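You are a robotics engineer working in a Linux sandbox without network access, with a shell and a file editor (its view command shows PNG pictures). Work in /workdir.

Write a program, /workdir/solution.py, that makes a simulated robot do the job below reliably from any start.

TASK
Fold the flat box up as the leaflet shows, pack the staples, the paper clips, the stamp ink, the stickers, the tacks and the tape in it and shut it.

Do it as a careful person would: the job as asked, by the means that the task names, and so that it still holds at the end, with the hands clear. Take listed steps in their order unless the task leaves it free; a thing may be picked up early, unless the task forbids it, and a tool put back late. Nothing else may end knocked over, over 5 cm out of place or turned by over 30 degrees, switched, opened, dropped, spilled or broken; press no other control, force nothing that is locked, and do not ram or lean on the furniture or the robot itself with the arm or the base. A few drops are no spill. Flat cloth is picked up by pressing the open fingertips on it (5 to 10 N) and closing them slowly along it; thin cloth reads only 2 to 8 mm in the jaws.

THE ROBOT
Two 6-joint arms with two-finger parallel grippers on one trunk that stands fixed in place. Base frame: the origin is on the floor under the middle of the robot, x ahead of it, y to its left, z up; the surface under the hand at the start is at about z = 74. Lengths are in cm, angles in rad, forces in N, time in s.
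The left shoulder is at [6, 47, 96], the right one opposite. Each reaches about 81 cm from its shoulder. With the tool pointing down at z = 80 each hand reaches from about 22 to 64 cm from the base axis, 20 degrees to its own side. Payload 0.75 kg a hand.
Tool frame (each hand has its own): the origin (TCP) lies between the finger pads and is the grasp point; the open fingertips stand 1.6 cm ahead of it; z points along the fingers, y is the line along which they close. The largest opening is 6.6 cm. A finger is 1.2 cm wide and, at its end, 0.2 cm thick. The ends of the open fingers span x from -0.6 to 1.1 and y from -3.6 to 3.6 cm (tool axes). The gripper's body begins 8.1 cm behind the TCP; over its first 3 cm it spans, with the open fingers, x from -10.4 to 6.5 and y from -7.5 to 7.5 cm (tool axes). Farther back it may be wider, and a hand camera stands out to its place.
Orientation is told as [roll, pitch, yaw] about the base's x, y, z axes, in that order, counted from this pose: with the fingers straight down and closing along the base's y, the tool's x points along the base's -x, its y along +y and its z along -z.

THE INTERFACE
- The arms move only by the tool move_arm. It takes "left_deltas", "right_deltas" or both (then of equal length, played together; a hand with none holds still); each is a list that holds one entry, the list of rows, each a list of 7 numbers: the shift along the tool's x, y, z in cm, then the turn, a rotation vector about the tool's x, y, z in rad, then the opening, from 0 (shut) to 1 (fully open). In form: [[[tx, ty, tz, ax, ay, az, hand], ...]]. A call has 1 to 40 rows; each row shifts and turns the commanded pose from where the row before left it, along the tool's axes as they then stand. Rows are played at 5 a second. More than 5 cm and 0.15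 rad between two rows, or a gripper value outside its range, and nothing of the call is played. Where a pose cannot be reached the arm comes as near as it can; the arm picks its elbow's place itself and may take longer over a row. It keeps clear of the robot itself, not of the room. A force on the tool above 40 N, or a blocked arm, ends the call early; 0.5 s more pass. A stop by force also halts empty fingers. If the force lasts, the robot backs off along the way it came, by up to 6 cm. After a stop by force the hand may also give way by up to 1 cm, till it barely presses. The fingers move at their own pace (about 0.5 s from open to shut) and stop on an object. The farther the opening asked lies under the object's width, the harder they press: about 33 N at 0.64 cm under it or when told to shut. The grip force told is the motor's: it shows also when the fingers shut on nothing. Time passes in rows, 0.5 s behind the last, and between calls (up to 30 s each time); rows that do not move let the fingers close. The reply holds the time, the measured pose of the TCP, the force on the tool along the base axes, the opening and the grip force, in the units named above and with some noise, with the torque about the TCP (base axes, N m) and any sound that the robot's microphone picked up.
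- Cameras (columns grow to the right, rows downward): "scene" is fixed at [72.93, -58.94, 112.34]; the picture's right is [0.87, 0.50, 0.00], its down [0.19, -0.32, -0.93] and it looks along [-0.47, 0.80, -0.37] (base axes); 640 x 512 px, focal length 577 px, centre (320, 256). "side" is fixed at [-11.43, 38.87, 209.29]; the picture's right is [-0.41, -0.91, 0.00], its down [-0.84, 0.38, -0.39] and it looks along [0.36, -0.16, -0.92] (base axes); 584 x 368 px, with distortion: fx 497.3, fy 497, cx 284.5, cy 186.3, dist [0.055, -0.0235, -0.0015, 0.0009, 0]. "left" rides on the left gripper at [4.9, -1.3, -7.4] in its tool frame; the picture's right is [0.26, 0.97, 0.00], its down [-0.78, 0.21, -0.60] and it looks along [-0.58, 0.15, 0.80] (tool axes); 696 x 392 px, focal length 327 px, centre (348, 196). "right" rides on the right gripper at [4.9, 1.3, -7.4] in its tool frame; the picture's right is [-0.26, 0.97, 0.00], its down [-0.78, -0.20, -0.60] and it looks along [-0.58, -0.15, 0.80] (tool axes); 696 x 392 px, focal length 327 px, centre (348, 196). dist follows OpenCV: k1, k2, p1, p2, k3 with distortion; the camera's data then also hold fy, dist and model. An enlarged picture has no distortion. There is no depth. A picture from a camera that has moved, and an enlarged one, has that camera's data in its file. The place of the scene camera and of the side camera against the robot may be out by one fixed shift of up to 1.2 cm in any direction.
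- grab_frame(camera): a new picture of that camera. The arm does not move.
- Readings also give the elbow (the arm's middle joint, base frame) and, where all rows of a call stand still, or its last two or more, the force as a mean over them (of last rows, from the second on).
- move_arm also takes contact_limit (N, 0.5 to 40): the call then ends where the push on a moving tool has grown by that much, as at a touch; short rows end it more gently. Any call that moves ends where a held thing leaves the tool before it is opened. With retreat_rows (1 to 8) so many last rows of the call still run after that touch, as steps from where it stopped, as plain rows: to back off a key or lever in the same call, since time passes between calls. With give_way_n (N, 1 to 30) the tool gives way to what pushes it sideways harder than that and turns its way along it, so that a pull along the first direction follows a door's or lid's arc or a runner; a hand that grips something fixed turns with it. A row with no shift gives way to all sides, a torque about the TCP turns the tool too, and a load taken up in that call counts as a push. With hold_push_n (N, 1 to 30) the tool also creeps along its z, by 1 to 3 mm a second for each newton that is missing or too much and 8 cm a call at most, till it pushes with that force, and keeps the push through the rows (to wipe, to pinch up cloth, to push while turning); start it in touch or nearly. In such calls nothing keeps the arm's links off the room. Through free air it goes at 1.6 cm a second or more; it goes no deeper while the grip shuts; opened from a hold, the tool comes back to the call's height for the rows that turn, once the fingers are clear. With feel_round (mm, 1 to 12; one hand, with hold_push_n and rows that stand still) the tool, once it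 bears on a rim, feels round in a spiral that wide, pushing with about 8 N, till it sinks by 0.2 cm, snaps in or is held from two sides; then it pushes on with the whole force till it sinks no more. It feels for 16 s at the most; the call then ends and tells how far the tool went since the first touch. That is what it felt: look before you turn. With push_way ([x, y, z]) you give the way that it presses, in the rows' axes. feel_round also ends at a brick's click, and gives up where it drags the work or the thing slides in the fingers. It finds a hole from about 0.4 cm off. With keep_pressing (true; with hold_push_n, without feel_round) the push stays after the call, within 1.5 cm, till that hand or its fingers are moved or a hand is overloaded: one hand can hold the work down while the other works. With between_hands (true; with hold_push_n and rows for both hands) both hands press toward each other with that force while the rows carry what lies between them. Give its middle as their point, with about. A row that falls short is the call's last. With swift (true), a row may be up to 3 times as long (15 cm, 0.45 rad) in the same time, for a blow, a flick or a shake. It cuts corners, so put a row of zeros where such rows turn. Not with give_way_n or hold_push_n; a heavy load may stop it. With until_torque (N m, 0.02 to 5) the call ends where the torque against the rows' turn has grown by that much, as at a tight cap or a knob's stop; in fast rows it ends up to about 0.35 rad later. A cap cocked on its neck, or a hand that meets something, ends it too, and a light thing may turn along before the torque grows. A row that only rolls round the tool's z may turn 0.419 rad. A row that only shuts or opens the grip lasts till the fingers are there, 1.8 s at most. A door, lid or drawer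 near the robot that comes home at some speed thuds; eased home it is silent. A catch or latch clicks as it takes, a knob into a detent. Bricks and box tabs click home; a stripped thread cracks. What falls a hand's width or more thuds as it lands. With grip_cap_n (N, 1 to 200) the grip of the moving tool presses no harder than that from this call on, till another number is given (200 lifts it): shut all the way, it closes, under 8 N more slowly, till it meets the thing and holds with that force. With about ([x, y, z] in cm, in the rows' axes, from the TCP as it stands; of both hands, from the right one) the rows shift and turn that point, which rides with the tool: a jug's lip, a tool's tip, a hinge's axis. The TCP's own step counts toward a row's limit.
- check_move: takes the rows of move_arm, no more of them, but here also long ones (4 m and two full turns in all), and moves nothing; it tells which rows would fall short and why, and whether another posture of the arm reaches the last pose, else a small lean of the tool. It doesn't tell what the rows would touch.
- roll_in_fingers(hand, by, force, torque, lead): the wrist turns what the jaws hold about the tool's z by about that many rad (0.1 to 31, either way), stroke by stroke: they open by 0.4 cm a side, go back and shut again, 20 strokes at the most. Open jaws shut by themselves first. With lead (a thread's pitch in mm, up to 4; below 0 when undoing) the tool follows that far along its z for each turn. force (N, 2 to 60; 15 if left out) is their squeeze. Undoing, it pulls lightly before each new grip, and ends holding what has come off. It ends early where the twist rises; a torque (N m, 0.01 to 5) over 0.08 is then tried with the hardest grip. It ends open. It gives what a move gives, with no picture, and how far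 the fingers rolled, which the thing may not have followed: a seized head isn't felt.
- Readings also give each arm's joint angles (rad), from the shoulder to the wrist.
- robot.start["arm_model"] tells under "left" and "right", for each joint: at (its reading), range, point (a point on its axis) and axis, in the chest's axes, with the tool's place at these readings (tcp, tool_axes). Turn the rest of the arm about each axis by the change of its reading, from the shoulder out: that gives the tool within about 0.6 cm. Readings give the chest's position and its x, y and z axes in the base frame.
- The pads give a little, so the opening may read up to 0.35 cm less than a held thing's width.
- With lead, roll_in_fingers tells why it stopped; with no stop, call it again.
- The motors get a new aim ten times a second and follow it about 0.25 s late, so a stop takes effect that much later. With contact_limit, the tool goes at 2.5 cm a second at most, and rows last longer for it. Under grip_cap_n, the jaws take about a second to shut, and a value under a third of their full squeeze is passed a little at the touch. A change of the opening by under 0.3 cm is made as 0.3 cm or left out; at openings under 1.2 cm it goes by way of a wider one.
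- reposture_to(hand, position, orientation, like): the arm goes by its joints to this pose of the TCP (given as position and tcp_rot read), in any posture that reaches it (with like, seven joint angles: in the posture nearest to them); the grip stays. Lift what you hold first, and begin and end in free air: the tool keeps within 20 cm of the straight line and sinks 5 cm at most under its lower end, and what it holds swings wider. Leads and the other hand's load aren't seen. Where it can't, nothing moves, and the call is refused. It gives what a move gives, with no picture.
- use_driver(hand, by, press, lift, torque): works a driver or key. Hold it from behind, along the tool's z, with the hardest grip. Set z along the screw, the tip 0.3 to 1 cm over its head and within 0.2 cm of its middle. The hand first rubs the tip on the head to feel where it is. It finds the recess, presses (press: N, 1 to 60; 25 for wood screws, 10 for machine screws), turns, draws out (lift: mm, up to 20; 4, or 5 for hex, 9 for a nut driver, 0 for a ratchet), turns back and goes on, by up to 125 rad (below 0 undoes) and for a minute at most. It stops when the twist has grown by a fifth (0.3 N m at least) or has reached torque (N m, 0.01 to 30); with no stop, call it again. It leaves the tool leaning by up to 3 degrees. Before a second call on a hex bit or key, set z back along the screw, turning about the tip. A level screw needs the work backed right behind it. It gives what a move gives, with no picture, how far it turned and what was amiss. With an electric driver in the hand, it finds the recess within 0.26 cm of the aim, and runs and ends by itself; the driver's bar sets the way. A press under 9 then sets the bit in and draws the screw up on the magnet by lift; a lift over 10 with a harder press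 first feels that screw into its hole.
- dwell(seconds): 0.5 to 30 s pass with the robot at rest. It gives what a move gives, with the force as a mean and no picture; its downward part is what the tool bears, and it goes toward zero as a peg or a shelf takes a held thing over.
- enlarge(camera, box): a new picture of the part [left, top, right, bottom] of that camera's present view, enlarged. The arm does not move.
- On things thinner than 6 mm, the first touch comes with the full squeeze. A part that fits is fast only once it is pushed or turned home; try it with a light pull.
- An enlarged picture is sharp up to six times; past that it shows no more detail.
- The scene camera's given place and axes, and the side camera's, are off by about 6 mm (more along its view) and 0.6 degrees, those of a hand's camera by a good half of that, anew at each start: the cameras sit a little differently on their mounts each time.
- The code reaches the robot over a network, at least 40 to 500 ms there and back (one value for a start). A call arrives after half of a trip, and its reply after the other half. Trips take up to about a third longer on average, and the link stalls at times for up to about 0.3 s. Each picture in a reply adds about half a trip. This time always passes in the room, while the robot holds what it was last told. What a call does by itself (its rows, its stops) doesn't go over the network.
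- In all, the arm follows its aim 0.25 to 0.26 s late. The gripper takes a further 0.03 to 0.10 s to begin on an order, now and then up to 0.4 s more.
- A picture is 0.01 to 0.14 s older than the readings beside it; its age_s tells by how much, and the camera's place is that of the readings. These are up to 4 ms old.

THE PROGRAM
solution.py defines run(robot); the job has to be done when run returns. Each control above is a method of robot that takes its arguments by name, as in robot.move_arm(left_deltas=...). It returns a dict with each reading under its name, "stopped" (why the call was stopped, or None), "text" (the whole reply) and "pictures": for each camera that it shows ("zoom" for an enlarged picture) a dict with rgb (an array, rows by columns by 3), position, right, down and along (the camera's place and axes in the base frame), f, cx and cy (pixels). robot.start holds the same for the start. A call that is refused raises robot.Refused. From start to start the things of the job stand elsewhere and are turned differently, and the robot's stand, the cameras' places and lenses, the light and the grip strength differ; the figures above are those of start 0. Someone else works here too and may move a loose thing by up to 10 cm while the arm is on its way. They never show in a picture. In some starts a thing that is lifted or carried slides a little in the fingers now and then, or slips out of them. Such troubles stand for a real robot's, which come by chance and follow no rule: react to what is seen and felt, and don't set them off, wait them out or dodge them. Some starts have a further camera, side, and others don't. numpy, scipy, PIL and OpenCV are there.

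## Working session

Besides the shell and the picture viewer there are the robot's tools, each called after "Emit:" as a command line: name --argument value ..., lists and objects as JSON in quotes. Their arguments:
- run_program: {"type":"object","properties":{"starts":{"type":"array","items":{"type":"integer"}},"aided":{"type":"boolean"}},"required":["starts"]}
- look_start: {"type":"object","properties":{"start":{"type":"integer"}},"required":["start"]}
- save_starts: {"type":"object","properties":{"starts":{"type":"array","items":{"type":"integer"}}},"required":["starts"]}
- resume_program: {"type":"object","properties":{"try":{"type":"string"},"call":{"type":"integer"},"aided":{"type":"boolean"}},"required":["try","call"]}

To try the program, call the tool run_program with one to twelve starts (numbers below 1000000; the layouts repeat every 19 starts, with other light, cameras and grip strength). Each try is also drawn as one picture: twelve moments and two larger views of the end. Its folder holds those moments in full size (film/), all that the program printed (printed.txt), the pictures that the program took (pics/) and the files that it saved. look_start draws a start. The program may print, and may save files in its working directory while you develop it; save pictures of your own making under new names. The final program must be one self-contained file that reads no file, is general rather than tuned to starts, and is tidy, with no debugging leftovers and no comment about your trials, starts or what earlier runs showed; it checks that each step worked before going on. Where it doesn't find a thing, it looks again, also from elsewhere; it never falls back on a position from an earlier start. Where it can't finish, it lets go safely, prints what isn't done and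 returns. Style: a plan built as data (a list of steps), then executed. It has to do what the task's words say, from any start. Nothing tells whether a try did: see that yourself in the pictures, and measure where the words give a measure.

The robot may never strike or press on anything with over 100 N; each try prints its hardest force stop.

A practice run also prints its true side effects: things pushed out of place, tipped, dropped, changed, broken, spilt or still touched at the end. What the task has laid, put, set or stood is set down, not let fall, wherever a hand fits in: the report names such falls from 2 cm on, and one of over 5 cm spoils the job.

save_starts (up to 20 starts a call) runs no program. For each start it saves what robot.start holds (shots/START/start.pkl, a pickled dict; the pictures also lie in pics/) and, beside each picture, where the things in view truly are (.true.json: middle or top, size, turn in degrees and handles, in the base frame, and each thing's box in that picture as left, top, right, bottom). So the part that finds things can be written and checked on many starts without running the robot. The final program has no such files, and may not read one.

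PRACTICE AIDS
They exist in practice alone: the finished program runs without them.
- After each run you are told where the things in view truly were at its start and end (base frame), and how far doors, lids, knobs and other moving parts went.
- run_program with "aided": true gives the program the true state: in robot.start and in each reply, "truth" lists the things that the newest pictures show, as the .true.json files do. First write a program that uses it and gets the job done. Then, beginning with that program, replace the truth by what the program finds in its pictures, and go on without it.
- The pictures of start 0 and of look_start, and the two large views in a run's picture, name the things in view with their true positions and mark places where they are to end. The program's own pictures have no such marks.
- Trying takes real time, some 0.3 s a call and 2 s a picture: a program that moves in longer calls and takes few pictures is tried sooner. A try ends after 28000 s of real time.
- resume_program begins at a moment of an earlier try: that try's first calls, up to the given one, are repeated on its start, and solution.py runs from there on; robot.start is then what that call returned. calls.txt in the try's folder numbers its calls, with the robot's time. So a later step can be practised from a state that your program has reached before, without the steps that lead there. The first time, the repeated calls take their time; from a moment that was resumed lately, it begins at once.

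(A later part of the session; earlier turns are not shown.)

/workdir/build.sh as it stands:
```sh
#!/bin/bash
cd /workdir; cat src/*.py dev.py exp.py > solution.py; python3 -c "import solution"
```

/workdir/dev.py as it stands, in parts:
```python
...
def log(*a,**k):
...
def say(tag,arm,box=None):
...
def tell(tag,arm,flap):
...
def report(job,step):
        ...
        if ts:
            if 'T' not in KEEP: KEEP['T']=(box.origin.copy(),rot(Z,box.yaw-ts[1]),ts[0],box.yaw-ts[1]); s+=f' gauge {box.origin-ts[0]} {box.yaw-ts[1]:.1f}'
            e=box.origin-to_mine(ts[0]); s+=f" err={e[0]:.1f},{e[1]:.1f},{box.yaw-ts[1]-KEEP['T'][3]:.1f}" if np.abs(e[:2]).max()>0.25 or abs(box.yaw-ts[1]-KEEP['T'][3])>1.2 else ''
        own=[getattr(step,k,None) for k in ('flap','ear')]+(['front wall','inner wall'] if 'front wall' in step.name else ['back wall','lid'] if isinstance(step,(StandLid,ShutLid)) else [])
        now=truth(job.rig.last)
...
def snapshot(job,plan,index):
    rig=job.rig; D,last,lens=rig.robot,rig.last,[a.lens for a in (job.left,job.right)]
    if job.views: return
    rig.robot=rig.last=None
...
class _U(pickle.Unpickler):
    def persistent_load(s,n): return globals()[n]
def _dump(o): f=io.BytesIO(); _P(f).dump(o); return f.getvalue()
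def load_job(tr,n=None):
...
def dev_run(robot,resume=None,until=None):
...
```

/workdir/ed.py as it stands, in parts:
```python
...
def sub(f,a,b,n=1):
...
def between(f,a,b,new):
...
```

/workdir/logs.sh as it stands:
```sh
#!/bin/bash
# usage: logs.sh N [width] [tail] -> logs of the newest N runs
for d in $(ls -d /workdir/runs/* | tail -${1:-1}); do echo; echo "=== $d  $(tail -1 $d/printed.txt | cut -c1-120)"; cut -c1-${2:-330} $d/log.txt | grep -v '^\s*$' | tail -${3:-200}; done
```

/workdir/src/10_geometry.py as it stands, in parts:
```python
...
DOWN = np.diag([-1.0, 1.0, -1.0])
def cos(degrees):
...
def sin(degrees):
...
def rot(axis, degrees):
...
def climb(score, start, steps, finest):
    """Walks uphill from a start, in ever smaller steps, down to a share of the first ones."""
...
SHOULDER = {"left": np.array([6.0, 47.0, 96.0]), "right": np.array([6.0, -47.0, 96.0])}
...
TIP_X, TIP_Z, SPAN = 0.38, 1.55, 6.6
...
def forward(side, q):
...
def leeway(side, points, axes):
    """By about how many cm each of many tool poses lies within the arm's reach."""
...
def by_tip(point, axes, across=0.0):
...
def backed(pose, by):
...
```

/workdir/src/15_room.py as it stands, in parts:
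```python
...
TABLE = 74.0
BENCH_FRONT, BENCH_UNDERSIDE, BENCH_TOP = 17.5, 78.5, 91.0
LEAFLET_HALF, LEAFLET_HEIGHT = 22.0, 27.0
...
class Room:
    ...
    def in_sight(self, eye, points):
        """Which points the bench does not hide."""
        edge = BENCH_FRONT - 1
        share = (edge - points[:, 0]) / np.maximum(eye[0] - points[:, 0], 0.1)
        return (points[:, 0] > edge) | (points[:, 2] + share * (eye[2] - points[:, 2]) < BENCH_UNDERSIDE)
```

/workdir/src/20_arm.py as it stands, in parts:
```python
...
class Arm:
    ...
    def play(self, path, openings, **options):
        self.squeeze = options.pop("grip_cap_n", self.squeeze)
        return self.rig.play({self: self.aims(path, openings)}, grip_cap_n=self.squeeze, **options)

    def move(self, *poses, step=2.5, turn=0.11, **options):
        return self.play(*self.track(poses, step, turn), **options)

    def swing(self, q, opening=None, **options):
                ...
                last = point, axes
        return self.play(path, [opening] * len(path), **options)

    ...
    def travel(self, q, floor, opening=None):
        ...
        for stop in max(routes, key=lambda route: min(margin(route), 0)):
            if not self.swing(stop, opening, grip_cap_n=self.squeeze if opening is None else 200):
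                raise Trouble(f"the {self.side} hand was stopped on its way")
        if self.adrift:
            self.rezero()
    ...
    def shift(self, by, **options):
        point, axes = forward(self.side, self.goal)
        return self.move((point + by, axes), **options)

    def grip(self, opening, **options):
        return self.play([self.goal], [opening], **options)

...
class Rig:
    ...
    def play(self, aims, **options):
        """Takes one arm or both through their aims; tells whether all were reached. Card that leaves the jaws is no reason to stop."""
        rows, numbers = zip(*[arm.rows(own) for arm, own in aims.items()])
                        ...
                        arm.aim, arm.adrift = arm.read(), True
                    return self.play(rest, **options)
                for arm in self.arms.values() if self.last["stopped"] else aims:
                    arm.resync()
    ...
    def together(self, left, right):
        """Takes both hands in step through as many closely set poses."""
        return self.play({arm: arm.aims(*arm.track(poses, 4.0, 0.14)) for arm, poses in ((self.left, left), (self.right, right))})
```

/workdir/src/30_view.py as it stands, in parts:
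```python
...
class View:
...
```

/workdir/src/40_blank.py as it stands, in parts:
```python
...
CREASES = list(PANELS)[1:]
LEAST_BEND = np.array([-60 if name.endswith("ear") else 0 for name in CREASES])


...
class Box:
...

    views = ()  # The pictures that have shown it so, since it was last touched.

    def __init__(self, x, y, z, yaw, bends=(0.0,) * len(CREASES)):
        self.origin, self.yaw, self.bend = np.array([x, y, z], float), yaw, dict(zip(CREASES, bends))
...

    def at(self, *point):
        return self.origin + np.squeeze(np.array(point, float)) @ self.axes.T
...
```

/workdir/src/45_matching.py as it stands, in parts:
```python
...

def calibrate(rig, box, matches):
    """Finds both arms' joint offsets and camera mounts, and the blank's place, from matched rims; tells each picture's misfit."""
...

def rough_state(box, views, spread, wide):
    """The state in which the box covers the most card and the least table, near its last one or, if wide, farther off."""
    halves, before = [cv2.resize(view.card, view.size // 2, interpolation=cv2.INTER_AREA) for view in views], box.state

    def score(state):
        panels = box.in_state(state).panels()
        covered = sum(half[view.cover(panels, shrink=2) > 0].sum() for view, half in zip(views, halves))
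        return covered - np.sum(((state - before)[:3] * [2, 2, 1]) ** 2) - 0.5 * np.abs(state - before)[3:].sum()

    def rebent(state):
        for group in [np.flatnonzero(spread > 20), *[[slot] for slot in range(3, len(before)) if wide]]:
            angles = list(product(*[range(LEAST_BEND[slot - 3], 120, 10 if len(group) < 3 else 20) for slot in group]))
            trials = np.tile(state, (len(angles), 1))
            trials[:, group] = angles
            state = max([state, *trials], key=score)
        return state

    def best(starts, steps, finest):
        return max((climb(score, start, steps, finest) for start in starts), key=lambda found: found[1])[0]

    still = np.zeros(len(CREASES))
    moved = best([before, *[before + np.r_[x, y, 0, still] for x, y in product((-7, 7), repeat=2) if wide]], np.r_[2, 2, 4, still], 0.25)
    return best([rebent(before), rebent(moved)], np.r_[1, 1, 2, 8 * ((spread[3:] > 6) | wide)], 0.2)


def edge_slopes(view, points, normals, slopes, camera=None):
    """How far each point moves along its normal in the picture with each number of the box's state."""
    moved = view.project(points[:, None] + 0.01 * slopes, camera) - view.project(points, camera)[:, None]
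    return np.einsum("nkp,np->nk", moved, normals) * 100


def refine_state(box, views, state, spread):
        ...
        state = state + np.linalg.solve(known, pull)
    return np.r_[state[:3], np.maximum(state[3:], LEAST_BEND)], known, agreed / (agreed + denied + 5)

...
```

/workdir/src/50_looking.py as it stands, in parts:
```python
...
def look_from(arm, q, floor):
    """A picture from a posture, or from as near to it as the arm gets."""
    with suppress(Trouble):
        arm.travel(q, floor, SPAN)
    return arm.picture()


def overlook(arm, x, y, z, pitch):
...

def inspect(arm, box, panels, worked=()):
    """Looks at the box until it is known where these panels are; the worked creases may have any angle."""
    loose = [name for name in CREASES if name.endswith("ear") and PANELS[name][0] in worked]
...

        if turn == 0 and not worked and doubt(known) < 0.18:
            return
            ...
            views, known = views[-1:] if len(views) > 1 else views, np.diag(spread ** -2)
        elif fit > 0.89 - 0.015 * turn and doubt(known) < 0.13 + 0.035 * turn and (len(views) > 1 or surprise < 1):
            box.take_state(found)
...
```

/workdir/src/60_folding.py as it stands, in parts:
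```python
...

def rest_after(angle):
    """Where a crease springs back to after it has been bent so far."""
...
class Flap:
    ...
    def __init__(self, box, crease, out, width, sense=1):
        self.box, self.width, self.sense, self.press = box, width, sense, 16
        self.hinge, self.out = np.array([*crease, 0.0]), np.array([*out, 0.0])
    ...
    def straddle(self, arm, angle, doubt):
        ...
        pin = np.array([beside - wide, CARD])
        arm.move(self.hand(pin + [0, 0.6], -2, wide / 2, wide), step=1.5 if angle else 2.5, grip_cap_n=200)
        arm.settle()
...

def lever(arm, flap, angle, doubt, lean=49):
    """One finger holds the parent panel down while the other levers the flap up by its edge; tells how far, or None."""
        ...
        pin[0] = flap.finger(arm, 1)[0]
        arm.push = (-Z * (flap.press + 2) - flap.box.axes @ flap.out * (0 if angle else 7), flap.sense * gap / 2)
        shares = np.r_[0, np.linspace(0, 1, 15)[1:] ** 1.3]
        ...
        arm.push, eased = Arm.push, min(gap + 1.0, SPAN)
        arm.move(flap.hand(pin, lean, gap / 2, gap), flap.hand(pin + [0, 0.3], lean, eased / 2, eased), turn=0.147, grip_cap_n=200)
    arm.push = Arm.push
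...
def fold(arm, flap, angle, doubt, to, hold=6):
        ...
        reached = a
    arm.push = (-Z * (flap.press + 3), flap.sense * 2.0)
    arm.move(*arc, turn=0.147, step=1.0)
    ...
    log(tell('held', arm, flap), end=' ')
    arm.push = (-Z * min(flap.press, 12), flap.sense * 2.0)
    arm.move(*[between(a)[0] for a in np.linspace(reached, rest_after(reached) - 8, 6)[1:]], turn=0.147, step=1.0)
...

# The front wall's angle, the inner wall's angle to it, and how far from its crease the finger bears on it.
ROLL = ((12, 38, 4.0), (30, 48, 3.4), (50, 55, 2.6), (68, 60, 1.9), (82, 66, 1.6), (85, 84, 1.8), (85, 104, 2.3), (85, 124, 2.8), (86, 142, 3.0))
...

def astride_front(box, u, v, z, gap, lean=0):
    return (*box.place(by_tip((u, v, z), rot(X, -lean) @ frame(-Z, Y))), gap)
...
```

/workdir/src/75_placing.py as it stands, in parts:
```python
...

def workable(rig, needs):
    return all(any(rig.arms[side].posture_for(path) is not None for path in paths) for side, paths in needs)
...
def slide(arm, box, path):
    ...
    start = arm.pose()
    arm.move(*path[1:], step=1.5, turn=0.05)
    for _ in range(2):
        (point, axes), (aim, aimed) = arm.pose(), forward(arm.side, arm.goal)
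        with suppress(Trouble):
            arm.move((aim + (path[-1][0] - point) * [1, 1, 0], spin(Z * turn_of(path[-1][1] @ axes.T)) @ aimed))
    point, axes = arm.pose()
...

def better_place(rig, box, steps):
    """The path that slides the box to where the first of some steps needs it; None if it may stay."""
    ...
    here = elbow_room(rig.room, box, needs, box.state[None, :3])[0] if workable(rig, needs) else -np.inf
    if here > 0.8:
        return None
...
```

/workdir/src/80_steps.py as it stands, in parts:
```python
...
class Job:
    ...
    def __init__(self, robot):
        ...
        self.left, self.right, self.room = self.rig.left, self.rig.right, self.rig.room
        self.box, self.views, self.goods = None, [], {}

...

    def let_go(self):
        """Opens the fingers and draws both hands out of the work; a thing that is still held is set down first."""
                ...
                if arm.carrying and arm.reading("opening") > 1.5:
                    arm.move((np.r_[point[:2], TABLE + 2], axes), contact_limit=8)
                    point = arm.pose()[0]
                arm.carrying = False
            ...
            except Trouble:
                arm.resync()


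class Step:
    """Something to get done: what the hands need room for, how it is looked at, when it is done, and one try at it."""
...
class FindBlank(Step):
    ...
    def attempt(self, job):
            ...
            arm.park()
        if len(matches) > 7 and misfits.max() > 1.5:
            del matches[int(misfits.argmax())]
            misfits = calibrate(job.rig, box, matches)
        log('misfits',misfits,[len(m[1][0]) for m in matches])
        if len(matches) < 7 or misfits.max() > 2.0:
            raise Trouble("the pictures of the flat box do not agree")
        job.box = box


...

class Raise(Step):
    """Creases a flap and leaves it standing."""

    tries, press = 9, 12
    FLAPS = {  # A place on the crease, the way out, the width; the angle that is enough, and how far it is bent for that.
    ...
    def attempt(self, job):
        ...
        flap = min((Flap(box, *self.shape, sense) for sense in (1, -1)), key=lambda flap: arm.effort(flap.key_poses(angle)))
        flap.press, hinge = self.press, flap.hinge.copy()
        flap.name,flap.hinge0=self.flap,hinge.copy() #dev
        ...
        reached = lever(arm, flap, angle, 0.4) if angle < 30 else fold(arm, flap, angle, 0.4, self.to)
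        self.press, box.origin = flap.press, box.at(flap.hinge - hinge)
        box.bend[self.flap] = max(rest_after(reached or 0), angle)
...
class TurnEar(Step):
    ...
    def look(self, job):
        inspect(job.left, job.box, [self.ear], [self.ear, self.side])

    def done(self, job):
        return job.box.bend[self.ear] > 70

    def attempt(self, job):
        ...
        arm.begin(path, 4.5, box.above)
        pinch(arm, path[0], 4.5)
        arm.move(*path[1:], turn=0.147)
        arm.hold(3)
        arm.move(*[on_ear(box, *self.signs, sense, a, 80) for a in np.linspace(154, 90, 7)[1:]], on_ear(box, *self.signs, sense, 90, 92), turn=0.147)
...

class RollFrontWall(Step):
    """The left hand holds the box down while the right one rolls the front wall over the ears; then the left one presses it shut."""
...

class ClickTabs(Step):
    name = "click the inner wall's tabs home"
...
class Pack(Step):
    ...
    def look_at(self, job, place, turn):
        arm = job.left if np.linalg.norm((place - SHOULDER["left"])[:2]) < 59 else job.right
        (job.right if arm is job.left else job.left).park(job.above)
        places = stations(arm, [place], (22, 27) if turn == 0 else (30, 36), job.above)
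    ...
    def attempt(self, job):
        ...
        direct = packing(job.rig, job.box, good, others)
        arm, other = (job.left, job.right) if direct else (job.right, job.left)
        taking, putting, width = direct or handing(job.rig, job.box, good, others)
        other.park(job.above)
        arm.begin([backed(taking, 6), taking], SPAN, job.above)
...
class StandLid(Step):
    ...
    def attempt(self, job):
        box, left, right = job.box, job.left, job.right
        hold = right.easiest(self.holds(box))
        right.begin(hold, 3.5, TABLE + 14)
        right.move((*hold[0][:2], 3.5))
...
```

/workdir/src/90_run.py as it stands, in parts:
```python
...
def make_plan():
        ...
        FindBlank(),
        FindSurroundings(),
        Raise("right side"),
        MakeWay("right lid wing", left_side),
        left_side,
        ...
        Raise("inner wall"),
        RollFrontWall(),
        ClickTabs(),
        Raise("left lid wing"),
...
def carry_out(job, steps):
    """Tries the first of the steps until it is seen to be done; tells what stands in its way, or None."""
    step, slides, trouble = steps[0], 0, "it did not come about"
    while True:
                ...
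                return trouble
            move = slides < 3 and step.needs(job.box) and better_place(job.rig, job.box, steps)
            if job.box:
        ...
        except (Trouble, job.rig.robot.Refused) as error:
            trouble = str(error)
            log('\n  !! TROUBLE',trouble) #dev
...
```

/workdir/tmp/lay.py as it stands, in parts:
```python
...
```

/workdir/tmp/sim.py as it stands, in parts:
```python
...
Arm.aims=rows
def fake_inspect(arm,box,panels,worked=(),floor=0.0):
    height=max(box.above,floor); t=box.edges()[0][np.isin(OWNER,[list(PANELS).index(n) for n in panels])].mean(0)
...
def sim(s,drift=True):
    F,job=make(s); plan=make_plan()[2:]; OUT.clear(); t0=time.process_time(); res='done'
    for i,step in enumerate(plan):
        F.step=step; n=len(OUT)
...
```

View /workdir/tmp/a.png

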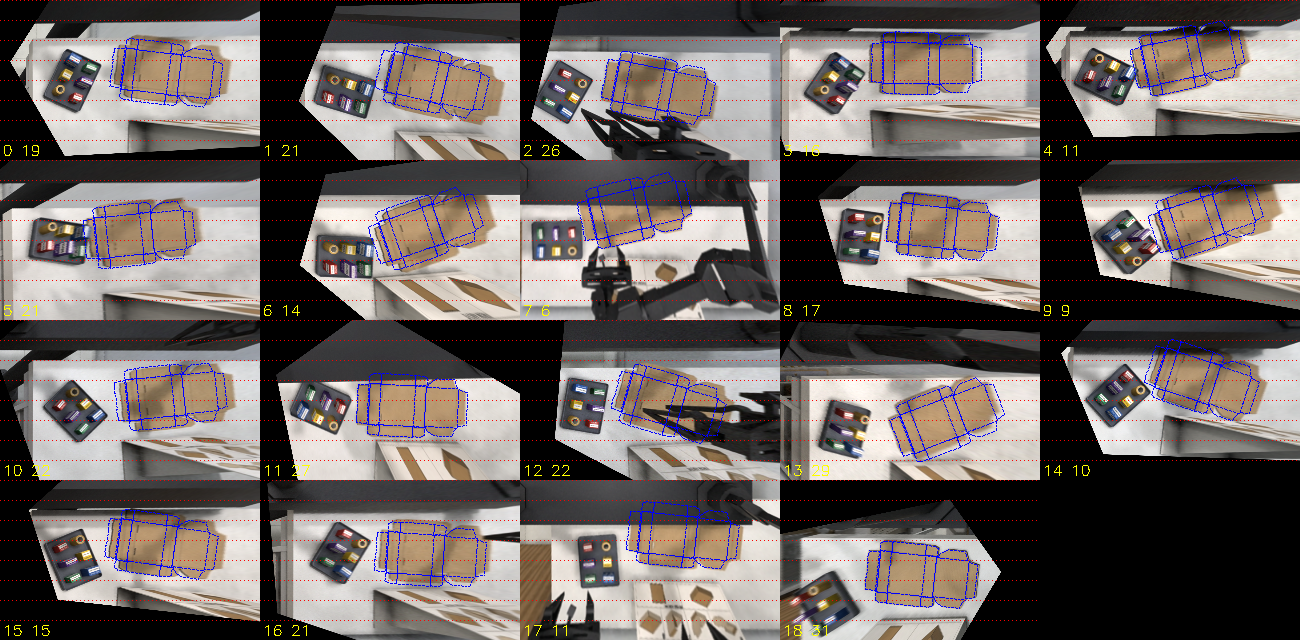

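```bash
cd /workdir && cp -r src src_bak3 && cat ed.py && cat > tmp/e1.py <<'EOF'
import sys; sys.path.insert(0,'/workdir')
from ed import *
# ---- stops raise Trouble
sub('20','''        """Takes one arm or both through their aims; tells whether all were reached. Card that leaves the jaws is no reason to stop."""''',
 '''        """Takes one arm or both through their aims. Card that leaves the jaws is no reason to stop."""''')
sub('20','''                    arm.resync()
                return False
        return True
''','''                    arm.resync()
                raise Trouble(f"the {' or '.join(arm.side for arm in aims)} hand was stopped on its way")
''')
sub('20','''                    return self.play(rest, **options)''','''                    self.play(rest, **options)
                    return''')
sub('20','''            if not self.swing(stop, opening, grip_cap_n=self.squeeze if opening is None else 200):
                raise Trouble(f"the {self.side} hand was stopped on its way")
''','''            self.swing(stop, opening, grip_cap_n=self.squeeze if opening is None else 200)
''')
for a in ('self.rig.play({self','self.play(*self.track','self.play(path, [opening]','self.move((point + by','self.play([self.goal], [opening]','self.play({arm: arm.aims'):
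    sub('20','return '+a,a)
sub('15','17.5, 78.5','18.0, 78.5')
sub('15','BENCH_FRONT - 1\n','BENCH_FRONT - 1.5\n')
# ---- creases that were never bent stay flat
sub('40','LEAST_BEND = np.array([-60 if name.endswith("ear") else 0 for name in CREASES])\n','')
sub('40','''    views = ()  # The pictures that have shown it so, since it was last touched.
''','''    views = ()  # The pictures that have shown it so, since it was last touched.
    creased = frozenset()  # The creases that have been worked on.
''')
sub('40','''    def at(self, *point):''','''    def bounds(self):
        """The least and the greatest state: an ear can be turned outwards by raising its side, other creases stay flat till worked."""
        ears = [name.endswith("ear") and PANELS[name][0] in self.creased for name in CREASES]
        most = [125 if name in self.creased else 8 * ear for name, ear in zip(CREASES, ears)]
        return np.r_[[-np.inf] * 3, -60 * np.array(ears)], np.r_[[np.inf] * 3, most]

    def at(self, *point):''')
between('45','def rough_state','def edge_slopes','''def rough_state(box, views, spread, wide):
    """The state in which the box covers the most card and the least table, near its last one or, if wide, farther off."""
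    halves, before = [cv2.resize(view.card, view.size // 2, interpolation=cv2.INTER_AREA) for view in views], box.state
    least, most = box.bounds()
    free = np.flatnonzero(((spread > 6) | wide) & (most > least))
    free = free[free > 2]

    def score(state):
        panels = box.in_state(np.clip(state, least, most)).panels()
        covered = sum(half[view.cover(panels, shrink=2) > 0].sum() for view, half in zip(views, halves))
        return covered - np.sum(((state - before)[:3] * [2, 2, 1]) ** 2) - 0.5 * np.abs(state - before)[3:].sum()

    def rebent(state):
        for group in [free[spread[free] > 20], *free[:, None]]:
            angles = list(product(*[np.arange(least[slot], most[slot], 10 if len(group) < 3 else 20) for slot in group]))
            trials = np.tile(state, (len(angles), 1))
            trials[:, group] = angles
            state = max([state, *trials], key=score)
        return state

    def best(starts, steps, finest):
        return max((climb(score, start, steps, finest) for start in starts), key=lambda found: found[1])[0]

    still = np.zeros(len(CREASES))
    moved = best([before, *[before + np.r_[x, y, 0, still] for x, y in product((-7, 7), repeat=2) if wide]], np.r_[2, 2, 4, still], 0.25)
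    steps = np.r_[1, 1, 2, still]
    steps[free] = 8
    return np.clip(best([rebent(before), rebent(moved)], steps, 0.2), least, most)


''')
sub('45','np.r_[state[:3], np.maximum(state[3:], LEAST_BEND)]','np.clip(state, *box.bounds())')
sub('50','''def inspect(arm, box, panels, worked=()):
    """Looks at the box until it is known where these panels are; the worked creases may have any angle."""''','''def inspect(arm, box, panels, worked=(), within=0.13):
    """Looks at the box until it is known to within so many cm where these panels are; the worked creases may have any angle."""''')
sub('50','doubt(known) < 0.18','doubt(known) < within + 0.05')
sub('50','doubt(known) < 0.13 + 0.035 * turn','doubt(known) < within + 0.035 * turn')
# ---- touches in the calibration
between('45','def calibrate','def rough_state','''def calibrate(rig, box, matches, touches=()):
    """Finds both arms' joint offsets and camera mounts, and the blank's place, from matched rims and from touches; tells each picture's misfit."""
    arms = (rig.left, rig.right)
    start = np.r_[rig.left.offset, rig.left.mount, rig.right.offset, rig.right.mount, box.origin, box.yaw]
    spread = np.tile(np.r_[0.02, 0.015, 0.015, 0.05, 0.05, 0.05, 0.3, 0.25, 0.4, [0.006] * 3], 2)

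    def gaps(x):
        blank, own = Box(*x[24:]), dict(zip(arms, x[:24].reshape(2, 2, 6)))
        return [((view.project(blank.origin + rim @ blank.axes.T, view.arm.camera(view.joints, *own[view.arm])) - pixels) * normals).sum(1)
                for view, (rim, pixels, normals) in matches]

    def heights(x):
        own = dict(zip(arms, x[:24].reshape(2, 2, 6)))
        poses = [(*forward(arm.side, joints + own[arm][0]), height) for arm, joints, height in touches]
        return np.array([point[2] + axes[2] @ [TIP_X, 0, TIP_Z] - 0.2 * abs(axes[2, 1]) - x[26] - height for point, axes, height in poses])

    if touches: log('touch before',heights(start)) #dev
    x = least_squares(lambda x: np.r_[np.concatenate(gaps(x)) * 0.3, np.repeat(heights(x), 9) * 6, x[:24] / spread, (x[26] - TABLE) * 5], start,
                      loss="soft_l1", x_scale=np.r_[spread, 1, 1, 1, 1]).x
    if touches: log('after',heights(x),'moved',x[24:]-start[24:],'mount',x[6:9],x[18:21],'misfit',np.mean(np.abs(np.concatenate(gaps(start)))).round(2),np.mean(np.abs(np.concatenate(gaps(x)))).round(2)) #dev
    for arm, (offset, mount) in zip(arms, x[:24].reshape(2, 2, 6)):
        arm.goal, arm.offset, arm.mount = arm.goal + offset - arm.offset, offset, mount
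    box.origin, box.yaw = x[24:27], x[27]
    return np.array([np.mean(np.abs(own)) for own in gaps(x)])


''')
sub('50','def inspect(','''def touch_pose(arm, box, far, lean):
    """A pose, about so far from the shoulder, in which the shut fingers rest on the flat blank or just before it; None if there is none."""
    room, found = arm.rig.room, []
    spots = [*product((-7, 0, 7), (-17.3, -11.3, -4, 4, 18, 26), [CARD]), *product((-21, -14, -7, 0, 7, 14), (-23, -27), [0])]
    for spot, turn in product(spots, (90, -90)):
        point = box.at(spot)
        out = point - SHOULDER[arm.side]
        pose = by_tip(point, rot(Z, np.degrees(np.arctan2(out[1], out[0]))) @ rot(Y, -lean) @ rot(Z, turn) @ DOWN)
        free = min(room.support(point), room.off_tray(point) - 1, room.clearance(hull((*pose, 0))).min(), leeway(arm.side, *pose))
        if free > 1.5 and arm.posture_for([backed(pose, 6), pose]) is not None:
            found.append((abs(np.hypot(*out[:2]) - far) + 2 * arm.effort([pose]) + 4 * (spot[2] == 0), pose))
    return min(found, key=lambda item: item[0])[1] if found else None


def touch(arm, box, pose):
    """Lowers the shut fingers till they bear on what lies under a pose; tells the arm, its readings and the height that it touched."""
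    arm.begin([pose], 0, box.above)
    arm.move((pose[0] + 1.6 * Z, pose[1]))
    for height in np.arange(0.8, -3, -0.4):
        arm.move((pose[0] + height * Z, pose[1]), step=0.3)
        if arm.reading("contact_force")[2] > 9:
            joints = arm.joints() - arm.offset
            arm.move(backed(pose, 4))
            return arm, joints, (pose[0] + pose[1] @ [TIP_X, 0, TIP_Z] - box.origin)[2]
    raise Trouble("nothing is felt where the table should be")


def inspect(''')
sub('80','self.box, self.views, self.goods = None, [], {}','self.box, self.views, self.matches, self.goods = None, [], [], {}')
sub('80','''        if len(matches) > 7 and misfits.max() > 1.5:
''','''        while len(matches) > 9 and misfits.max() > 1.3:
''')
sub('80','misfits.max() > 2.0:','misfits.max() > 1.5 + 0.4 * self.tried:')
sub('80','        job.box = box\n','        job.box, job.matches = box, matches\n')
sub('80','class Raise(Step):','''class FeelHeight(Step):
    """Pictures tell poorly how far the fingers are from the table: a few touches settle that."""

    name, tries = "feel how high the box lies", 2
    TOUCHES = (("right", 52, 5), ("right", 62, 40), ("left", 52, 40), ("left", 50, 0), ("left", 28, 0), ("left", 32, -40))

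    def done(self, job):
        return not job.matches

    def attempt(self, job):
        touches = []
        for side, far, lean in self.TOUCHES:
            arm = job.rig.arms[side]
            pose = touch_pose(arm, job.box, far, lean)
            if pose:
                job.other(arm).park()
                touches.append(touch(arm, job.box, pose))
        calibrate(job.rig, job.box, job.matches, touches)
        job.matches = []


class Raise(Step):''')
sub('80','''    def let_go(self):''','''    def other(self, arm):
        return self.right if arm is self.left else self.left

    def let_go(self):''')
sub('80','''                    arm.move((np.r_[point[:2], TABLE + 2], axes), contact_limit=8)
''','''                    with suppress(Trouble):
                        arm.move((np.r_[point[:2], TABLE + 2], axes), contact_limit=8)
''')
sub('80','(job.right if arm is job.left else job.left).park(job.above)','job.other(arm).park(job.above)')
sub('80','arm, other = (job.left, job.right) if direct else (job.right, job.left)','arm = job.left if direct else job.right')
sub('80','        other.park(job.above)','        job.other(arm).park(job.above)')
sub('90','        FindSurroundings(),\n','        FindSurroundings(),\n        FeelHeight(),\n')
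sub('90','        RollFrontWall(),\n','        RaiseFrontWall(),\n        RollInnerWall(),\n')
# ---- pinning by felt height
sub('60','self.box, self.width, self.sense, self.press = box, width, sense, 16','self.box, self.width, self.sense = box, width, sense')
between('60','        arm.move(self.hand(pin + [0, 0.6]','def lever','''        arm.move(self.hand(pin + [0, 0.8], -2, wide / 2, wide), step=1.5 if angle else 2.5, grip_cap_n=200)
        arm.settle()
        for force in (7, PIN_FORCE, PIN_FORCE):
            arm.push = (-Z * force, self.sense * wide / 4)
            arm.move(self.hand(pin, -2.3, wide / 2), step=0.3)
            self.hinge += Z * (self.finger(arm, 1)[1] - CARD)
            if force == PIN_FORCE < arm.reading("contact_force")[2] + 5:
                break
        log(tell(f'dz {self.hinge[2]:.1f}', arm, self), end=' ')
        return pin


''')
sub('60','def rest_after','PIN_FORCE = 20\n\n\ndef rest_after')
sub('60','(flap.press + 2)','(PIN_FORCE + 3)')
sub('60','(flap.press + 3)','(PIN_FORCE + 3)')
sub('60','min(flap.press, 12)','14')
sub('60','flap.hand(pin + [0, 0.3], lean, eased / 2, eased)','flap.hand(pin + [-0.3, 0.4], lean, eased / 2, eased)')
sub('80','tries, press = 9, 12','tries = 9')
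sub('80','flap.press, hinge = self.press, flap.hinge.copy()','hinge, box.creased = flap.hinge.copy(), box.creased | {self.flap}')
sub('80','self.press, box.origin = flap.press, box.at(flap.hinge - hinge)','box.origin = box.at((flap.hinge - hinge) * [1, 1, 0])')
sub('80','inspect(job.left, job.box, [self.ear], [self.ear, self.side])','''inspect(job.left, job.box, [self.ear], [self.ear, self.side], 0.45 if self.done(job) else 0.13)''')
sub('80','self.ear] > 70','self.ear] > 68')
sub('80','''        pinch(arm, path[0], 4.5)
        arm.move(*path[1:], turn=0.147)''','''        pinch(arm, path[0], 4.5)
        box.creased |= {self.ear}
        arm.move(*path[1:], turn=0.147)''')
sub('80','''        hold = right.easiest(self.holds(box))
''','''        hold, box.creased = right.easiest(self.holds(box)), box.creased | {"back wall", "lid"}
''')
# ---- slides go on to the end, however far they got
sub('75','''    arm.move(*path[1:], step=1.5, turn=0.05)
    for _ in range(2):
        (point, axes), (aim, aimed) = arm.pose(), forward(arm.side, arm.goal)
        with suppress(Trouble):
''','''    with suppress(Trouble):
        arm.move(*path[1:], step=1.5, turn=0.05)
        for _ in range(2):
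            (point, axes), (aim, aimed) = arm.pose(), forward(arm.side, arm.goal)
''')
# ---- the front wall
between('60',"# The front wall's angle, the inner",'def astride_front','''# Where the finger bears on the inner wall (out, height) as it rolls it over, and how hard it presses (out, up). All the
# way it drags towards the wall's free edge: so the crease next to the front wall gives, not the one behind it.
ROLL = (((-0.4, 6.8), (-3, 0)), ((-1.3, 6.9), (-4, -1)), ((-2.2, 6.5), (-4, -3)), ((-2.85, 5.7), (-4, -5)), ((-3.1, 4.7), (-3, -6)), ((-2.9, 3.8), (-2, -6)))
# How far inside the front wall and how high the pinching finger drags the inner wall down to it.
PINCH = ((2.9, 3.7), (2.2, 2.7), (1.4, 1.8), (0.9, 1.0))
WALL_LEAN = 40


def front_wall(box, u, sense):
    wall = Flap(box, (u, -8.65), (0, -1), 5.4, sense)
    wall.in_line = False
    return wall


def polar(radius, angle):
    return radius * np.array([cos(angle), sin(angle)])


def lift_path(box, u, sense):
    """The poses in which a leaning hand gets under the inner wall and swings the whole front wall up by it."""
    wall, angle = front_wall(box, u, sense), box.bend["front wall"]
    edge = polar(6.0, angle) + polar(5.15, angle + box.bend["wall top"] + box.bend["inner wall"])
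    radius, begin = np.linalg.norm(edge) - 1.0, np.degrees(np.arctan2(edge[1], edge[0]))
    low = max(edge[1] - 2, 0.45)
    places = [(edge[0] + 1.5, low + 1.5), (edge[0] + 1.2, low), (edge[0] - 0.6, low)]
    places += [polar(radius, begin + turn) for turn in np.linspace(6, 92 - angle, 7)]
    places += [polar(radius, begin + turn) for turn in (65 - angle, 45 - angle)]
    return [wall.hand(place, -WALL_LEAN, 0, 0) for place in (*places, places[-1] + [3, 2])]


def roll_path(box, u=-6.0):
    """The poses in which a leaning hand pushes the raised front wall upright, rolls the inner wall over the ears and leaves it."""
    wall, angle = front_wall(box, u, -1), np.clip(box.bend["front wall"], 30, 75)
    places = [polar(7, angle) + [3.5, 0], *[polar(7, a) for a in np.linspace(angle, 82, 3)], *[np.array(place) for place, _ in ROLL]]
    gaps = [max(-place[0] / cos(WALL_LEAN), 3.4) for place in places]
    places, gaps = places + [places[-1] + away for away in ((0.3, 0.6), (4, 6))], gaps + [5.0, 5.0]
    return [wall.hand(place, -WALL_LEAN, gap / 2, gap) for place, gap in zip(places, gaps)]


def pinch_path(box, u=7.0):
    """The poses in which an upright hand comes down astride the rolled wall and draws it shut."""
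    spans = [(-0.9, 3.0, 8.0), (-0.7, 3.0, 4.6), *[(-0.15, inner, z) for inner, z in PINCH]]
    return [astride_front(box, u, -8.65 + (outer + inner) / 2, z, inner - outer) for outer, inner, z in spans]


''')
between('80','class RollFrontWall','class ClickTabs','''class RaiseFrontWall(Step):
    """The left hand holds the box down while the right one creases the front wall."""

    name = "raise the front wall"
    PANELS = ["front wall", "wall top", "inner wall"]

    @staticmethod
    def lifts(box):
        return [lift_path(box, u, sense) for u in (-7, -2, 3) for sense in (-1, 1)]

    def needs(self, box):
        return [("left", [[on_floor(box, 0, 3.5, -X)]]), ("right", [path[1::3] for path in self.lifts(box)])]

    def look(self, job):
        inspect(job.left, job.box, ["front wall"], self.PANELS * self.touched, 0.2)

    def done(self, job):
        return job.box.bend["front wall"] > 28

    @staticmethod
    def hold_box(job):
        pose = on_floor(job.box, 0, 3.5, -X)
        job.left.begin([pose], SPAN, job.above)
        hold_down(job.left, pose, 20)
        job.left.push = Arm.push

    def attempt(self, job):
        box, right = job.box, job.right
        *path, back, off, away = roomiest(right, box, self.lifts(box))
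        self.hold_box(job)
        right.begin(path, 0, box.above)
        right.move(path[0])
        right.settle()
        box.creased |= set(self.PANELS)
        right.move(*path[1:3], step=1.5)
        say('under',right,box) #dev
        right.move(*path[3:6], step=1.5)
        say('half',right,box) #dev
        right.move(*path[6:], step=1.5)
        right.hold(2)
        say('up',right,box) #dev
        right.move(back, off, away)
        box.bend["front wall"] = 45
        right.park(box.above)


class RollInnerWall(RaiseFrontWall):
    """The left hand holds the box down while the right one rolls the inner wall over the ears; then the left one presses it shut."""

    name, closed = "roll the inner wall over the ears", False

    def needs(self, box):
        return [("left", [[on_floor(box, 0, 3.5, -X)]]), ("right", [roll_path(box)[::3]]), ("left", [pinch_path(box)[::5]])]

    def done(self, job):
        return self.closed and job.box.bend["front wall"] > 75

    def attempt(self, job):
        box, left, right = job.box, job.left, job.right
        (*path, lifted, away), closing = roll_path(box), pinch_path(box)
        self.hold_box(job)
        right.begin(path, path[0][2], box.above)
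        right.move(path[0])
        right.settle()
        right.move(*path[1:4], step=1.5)
        say('up',right,box) #dev
        for pose, (_, (out, up)) in zip(path[4:], ROLL):
            right.push = (box.axes @ [0, -out, up], 0.0)
            right.move(pose, step=0.5)
            say('roll',right,box) #dev
        box.bend.update({"front wall": 90, "wall top": 85, "inner wall": 90})
        left.begin(closing, closing[0][2], box.above - 1)
        left.move(closing[0])
        left.settle()
        left.move(*closing[1:3], step=0.7)
        say('down',left,box) #dev
        left.move(closing[3], step=0.4)
        say('2.2',left,box) #dev
        right.push = Arm.push
        right.move(lifted, away)
        left.move(*closing[4:], step=0.3)
        say('0.9',left,box) #dev
        left.grip(0)
        say('pinched',left,box) #dev
        self.closed = 0.5 < left.reading("opening") < 1.6
        right.park(box.above)
        if self.closed and job.rig.clicks < 2:
            left.grip(1.5)
            seat_tabs(left, box, 7, 14)
        if not self.closed:
            box.bend.update({"front wall": 52, "wall top": 30, "inner wall": 60})
        left.grip(4)


''')
sub('75','def workable','''def roomiest(arm, box, paths):
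    """Of several paths that do the same, the one with the most room that the arm can follow."""
    def worth(path):
        return min(elbow_room(arm.rig.room, box, [(arm.side, [path])], box.state[None, :3])[0], 2.5) - 0.3 * arm.effort(path)

    return max(paths, key=worth)


def workable''')
sub('dev.py','if job.views: return','if job.views or job.matches: return')
sub('dev.py',"if 'front wall' in step.name","if isinstance(step,RaiseFrontWall)")
sub('dev.py',"(['front wall','inner wall'] if","(['front wall','wall top','inner wall'] if")
sub('dev.py',"            if 'T' not in KEEP:","            if 'T' not in KEEP or isinstance(step,FeelHeight) and step.tried:")
sub('dev.py',"        plan=make_plan()\n","        plan=make_plan(); job.__dict__.setdefault('matches',[])\n        if not job.box.creased: job.box.creased=frozenset(n for n,a in job.box.bend.items() if a>12)\n        if old[first].name.startswith('roll the front'): old[first].name='raise the front wall'\n")
sub('dev.py',"return globals()[n]","return globals().get(n,Step)")
EOF
python3 tmp/e1.py && sed -i 's/def fake_inspect(arm,box,panels,worked=(),floor=0.0):/def fake_inspect(arm,box,panels,worked=(),within=0,floor=0.0):/; s/plan=make_plan()\[2:\]/plan=make_plan()[2:]; job.matches=[1]; S.calibrate=lambda r,b,m,t:OUT.append(f"touches {len(t)}")/' tmp/sim.py && cat > exp.py <<'EOF'
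def run(robot):
    dev_run(robot,resume=("095_start13",351) if robot.start["t"]>1 else None, until=lambda step: robot.start["t"]>1 and step.name=="raise the left lid wing")
EOF
./build.sh && python3 tmp/sim.py 11 14 13 4
```

```text
import sys,re
def sub(f,a,b,n=1):
    p='/workdir/'+(f if '.' in f else __import__('glob').glob(f'/workdir/src/{f}*')[0].replace('/workdir/','')); s=open(p).read()
    assert s.count(a)>=1,(f,a,'missing'); assert n==0 or s.count(a)==n,(f,a,s.count(a))
    open(p,'w').write(s.replace(a,b))
def between(f,a,b,new):
    p='/workdir/'+(f if '.' in f else __import__('glob').glob(f'/workdir/src/{f}*')[0].replace('/workdir/','')); s=open(p).read()
    assert s.count(a)==1,(f,a,s.count(a)); i=s.index(a); j=s.index(b,i+len(a)) if b else len(s)
    open(p,'w').write(s[:i]+new+s[j:])
11: done t=1044 cpu=11 
   feel how high the box lies: touches 6 
   turn in the right front ear: [43. 24. -3.] -> [38. 23. -3.] m0.3 -> 2.4 stapl:r[30  0] stapl:l[43 18] paper:r[30  0] paper:l[32 19] stamp:r[30  0] stamp:l[38 24] stick:r[30  0] stick:l[44 23] tacks:l[32 24] tape:r[31  0] tape:l[38 19]
   worst {}
14: FAILED raise the front wall: the right hand cannot work at [26.  9. 77.] t=488 cpu=5 
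   feel how high the box lies: touches 5 
   raise the left side: [ 24.  30. -18.] -> [39. 49. -7.] m-5.3 -> 0.8 
   turn in the right back ear: [41. 49. -7.] -> [36. 49. -7.] m-0.9 -> 4.0 
   raise the front wall: [36. 49. -7.] -> [34. 30. -2.] m-inf -> 1.6 !! TROUBLE the right hand cannot work at [26.  9. 77.] !! TROUBLE the right hand cannot work at [26.  9. 77.] !! TROUBLE the right hand cannot work at [26.  9. 77.] !! TROUBLE the right hand cannot work at [26.  9. 77.]
   worst {}
13: done t=1085 cpu=11 
   feel how high the box lies: touches 5 
   raise the right side: [52. 32. 21.] -> [43. 43.  6.] m-inf -> 4.0 
   raise the left side: [41. 43.  6.] -> [44. 44.  5.] m0.5 -> 4.0 
   raise the front wall: [46. 45.  5.] -> [44. 20.  3.] m-inf -> 1.6 stapl:r[40  0] stapl:l[50 14] paper:r[40  0] paper:l[39 14] stamp:r[40  0] stamp:l[44 20] stick:r[40  0] stick:l[50 20] tacks:r[39 -2] tacks:l[38 20] tape:r[40  0] tape:l[46 15]
   worst {}
4: done t=1141 cpu=15 
   feel how high the box lies: touches 6 
   raise the right lid wing: [28. 21. 12.] -> [34. 29.  4.] m-0.4 -> 3.3 
   raise the left side: [31. 29.  4.] -> [ 37.  46. -26.] m-5.2 -> 0.3 
   turn in the left front ear: [ 39.  45. -26.] -> [37. 43. -1.] m-0.7 -> 1.5 
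   raise the front wall: [37. 43. -1.] -> [33. 28.  1.] m-inf -> 2.9 
   roll the inner wall over the ears: [33. 28.  1.] -> [35. 23.  6.] m-1.3 -> 1.5 
   raise the left lid wing: [35. 23.  6.] -> [ 32.  25. -14.] m-4.8 -> 1.0 
   raise the lid flap: [ 35.  24. -14.] -> [32. 22. -7.] m0.7 -> 4.0 stapl:r[28 -1] stapl:l[37 16] paper:l[27 18] stamp:r[28 -1] stamp:l[33 23] stick:r[28 -1] stick:l[38 22] tacks:r[28 -1] tacks:l[27 23] tape:r[28 -1] tape:l[32 17] 
   stand the back wall up with the lid: [32. 20. -7.] -> [36. 20. 10.] m-4.5 -> 2.1
   worst {('raise the left side', 'room'): -0.1, ('turn in the left front ear', 'room'): -0.3, ('turn in the right front ear', 'room'): -0.1, ('pack the paper clips', 'room'): -1.9}
```

```bash
cd /workdir && python3 - <<'EOF'
from ed import *
sub('80','[path[1::3] for path in self.lifts(box)]','[path[1::4] for path in self.lifts(box)]')
sub('75','def better_place(rig, box, steps):','def better_place(rig, box, steps, enough):')
sub('75','if here > 0.8:','if here > enough:')
sub('90','step, slides, trouble = steps[0], 0, "it did not come about"','step, slides, margin, trouble = steps[0], 0, 0.8, "it did not come about"')
sub('90','better_place(job.rig, job.box, steps)','better_place(job.rig, job.box, steps, margin)')
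sub('90','trouble = str(error)','trouble, margin = str(error), margin + 1')
EOF
./build.sh && python3 tmp/sim.py 14 15
```

```text
14: done t=1064 cpu=13 
   feel how high the box lies: touches 5 
   raise the left side: [ 24.  30. -18.] -> [39. 49. -7.] m-5.3 -> 0.8 
   turn in the right back ear: [41. 49. -7.] -> [36. 49. -7.] m-0.9 -> 4.0 
   raise the front wall: [36. 49. -7.] -> [32. 24.  0.] m-inf -> 1.4 
   roll the inner wall over the ears: [32. 24.  0.] -> [37. 18. -3.] m-2.5 -> 0.6 
   raise the left lid wing: [37. 18. -3.] -> [ 34.  31. -13.] m0.6 -> 1.8 stapl:r[26  3] stapl:l[40 24] paper:r[29  6] paper:l[30 26] stamp:r[26  3] stamp:l[36 31] stick:l[42 29] tacks:l[30 32] tape:l[36 26] 
   stand the back wall up with the lid: [ 35.  28. -13.] -> [35. 16. 13.] m-inf -> 1.7 
   shut the lid: !! TROUBLE the left hand cannot reach [33. 24. 89.]
   worst {('shut the lid', 'room'): -2.3}
15: FAILED raise the left lid wing: there is no room for the hands t=526 cpu=13 
   feel how high the box lies: touches 6 
   raise the left side: [29. 29. -8.] -> [40. 42.  0.] m-5.2 -> 0.8 
   turn in the right back ear: [42. 42. -0.] -> [36. 42.  2.] m-1.1 -> 4.1 
   raise the front wall: [36. 42.  2.] -> [32. 26.  1.] m-inf -> 1.7 
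   roll the inner wall over the ears: [32. 26.  1.] -> [36. 21.  4.] m-2.3 -> 2.1 
   raise the left lid wing: !! TROUBLE there is no room for the hands !! TROUBLE there is no room for the hands !! TROUBLE there is no room for the hands !! TROUBLE there is no room for the hands !! TROUBLE there is no room for the hands !! TROUBLE there is no room for the hands !! TROUBLE there is no room for the hands !! TROUBLE there is no room for the hands !! TROUBLE there is no room for the hands
   worst {}
```

Emit:
resume_program --try "095_start13" --call 351 --aided true

```text
start 13: the program crashed; ended at 829 s after 0 calls; force stops 0; side effects: none; picture: runs/097_start13/film.png
truly, at the start (base frame, cm): flat box middle [52.1, 31.9, 74.1], turned 21.0 degrees; staples middle [60.8, -20.1, 75.3], turned 78.0 degrees; flat box inside top [52.1, 32.1, 74.3], turned 21.0 degrees; paper clips middle [63.2, -11.6, 75.4], turned 71.0 degrees; stamp ink middle [53.3, -18.0, 75.7], turned 77.0 degrees; stickers middle [55.6, -9.5, 75.3], turned 73.0 degrees; tacks middle [45.8, -16.0, 75.4], turned 80.0 degrees; tape middle [48.1, -7.5, 75.3], turned 72.0 degrees; flat box left side middle [40.1, 27.4, 74.1], turned to 0.0 degrees (shut 90.0, open 0.0); flat box left front ear middle [44.2, 16.9, 74.1], turned to -0.0 degrees (shut 90.0, open 0.0); flat box left back ear middle [36.1, 37.9, 74.1], turned to 0.0 degrees (shut 90.0, open 0.0); flat box front wall middle [56.2, 21.4, 74.1], turned to -0.0 degrees (shut 90.0, open 0.0); flat box wall top middle [57.2, 18.6, 74.1], turned to -0.0 degrees (shut 90.0, open 0.0); flat box inner wall middle [58.3, 15.8, 74.1], turned to -0.0 degrees (shut 90.0, open 0.0); flat box back wall middle [48.1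, 42.5, 74.1], turned to -0.0 degrees (shut 90.0, open 0.0); flat box left lid wing middle [33.1, 48.7, 74.1], turned to 0.0 degrees (shut 90.0, open 0.0)
truly, at the end (base frame, cm): flat box middle [42.4, 51.5, 74.2], turned 9.0 degrees; staples middle [60.8, -20.1, 75.3], turned 78.0 degrees; flat box inside top [42.4, 51.6, 74.3], turned 9.0 degrees; paper clips middle [63.2, -11.6, 75.4], turned 71.0 degrees; stamp ink middle [53.3, -18.0, 75.7], turned 77.0 degrees; stickers middle [55.6, -9.5, 75.3], turned 73.0 degrees; tacks middle [45.8, -16.0, 75.4], turned 80.0 degrees; tape middle [48.1, -7.5, 75.3], turned 72.0 degrees; flat box inner wall middle [45.1, 34.6, 75.2], turned to 18.4 degrees (shut 90.0, open 0.0); flat box wall top middle [44.6, 37.3, 74.2], turned to 4.6 degrees (shut 90.0, open 0.0); flat box left front ear middle [36.5, 41.6, 76.9], turned to 79.9 degrees (shut 90.0, open 0.0); flat box front wall middle [44.2, 40.3, 74.2], turned to -0.2 degrees (shut 90.0, open 0.0); flat box right front ear middle [50.9, 43.9, 76.8], turned to 79.3 degrees (shut 90.0, open 0.0); grey goods tray middle [54.5, -13.8, 74.6], turned 75.0 degrees; flat box left side middle [32.3, 49.9, 76.8], turned to 88.0 degrees (shut 90.0, open 0.0); flat box right side middle [52.4, 53.1, 76.8], turned to 90.1 degrees (shut 90.0, open 0.0)
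truly, parts that move: flat box left side turns from 90 (shut) to 0 (open) degrees: 0 at the start, 0 to 147.9 on the way, 88 at the end; flat box left front ear turns from 90 (shut) to 0 (open) degrees: -0 at the start, -27.6 to 146.4 on the way, 79.9 at the end; flat box left back ear turns from 90 (shut) to 0 (open) degrees: 0 at the start, -27.8 to 149.5 on the way, 86 at the end; flat box front wall turns from 90 (shut) to 0 (open) degrees: -0 at the start, -0.3 to 0.4 on the way, -0.2 at the end; flat box wall top turns from 90 (shut) to 0 (open) degrees: -0 at the start, -0 to 18.1 on the way, 4.6 at the end; flat box inner wall turns from 90 (shut) to 0 (open) degrees: -0 at the start, -0 to 41.4 on the way, 18.4 at the end; flat box back wall turns from 90 (shut) to 0 (open) degrees: -0 at the start, -0.7 to 0.7 on the way, 0.7 at the end; flat box left lid wing turns from 90 (shut) to 0 (open) degrees: 0 at the start, 0 to 0.2 on the way, 0.2 at the end
Traceback (most recent call last):
  File "solution.py", line 2273, in run
    dev_run(robot,resume=("095_start13",351) if robot.start["t"]>1 else None, until=lambda step: robot.start["t"]>1 and step.name=="raise the left lid wing")
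    ~~~~~~~^^^^^^^^^^^^^^^^^^^^^^^^^^^^^^^^^^^^^^^^^^^^^^^^^^^^^^^^^^^^^^^^^^^^^^^^^^^^^^^^^^^^^^^^^^^^^^^^^^^^^^^^^^^^^^^^^^^^^^^^^^^^^^^^^^^^^^^^^^^^^^^^^^
  File "solution.py", line 2258, in dev_run
    if old[first].name.startswith('roll the front'): old[first].name='raise the front wall'
       ^^^^^^^^^^^^^^^
AttributeError: 'Step' object has no attribute 'name'
```

```bash
cd /workdir && ./logs.sh 1 220 100
```

```text
=== /workdir/runs/097_start13  AttributeError: 'Step' object has no attribute 'name'
cut: /workdir/runs/097_start13/log.txt: No such file or directory
```

```bash
cd /workdir && python3 - <<'EOF'
from ed import *
sub('dev.py',"        if old[first].name.startswith('roll the front'): old[first].name='raise the front wall'\n","        for o in old:\n            if type(o) is Step: o.name='raise the front wall'\n")
EOF
./build.sh && python3 -c "
from solution import *
job,old,first,K,T=load_job('095_start13',351); print(first,[getattr(o,'name',None) for o in old][first-1:first+2], job.box.bend)"
```

```text
10 ['raise the inner wall', None, "click the inner wall's tabs home"] {'front wall': np.float64(0.839550469649696), 'wall top': np.float64(0.08846460584801355), 'inner wall': np.float64(21.738734391099925), 'back wall': np.float64(0.0), 'lid': np.float64(0.0), 'lid flap': np.float64(4.301167892866143), 'left side': np.float64(83.53207491533219), 'left lid wing': np.float64(6.406853275496431), 'left front ear': np.float64(71.41777054605812), 'left back ear': np.float64(81.2275414737089), 'right side': np.float64(87.59110351343247), 'right lid wing': np.float64(6.631141317536745), 'right front ear': np.float64(76.01923622688415), 'right back ear': np.float64(82.91095662021084)}
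```

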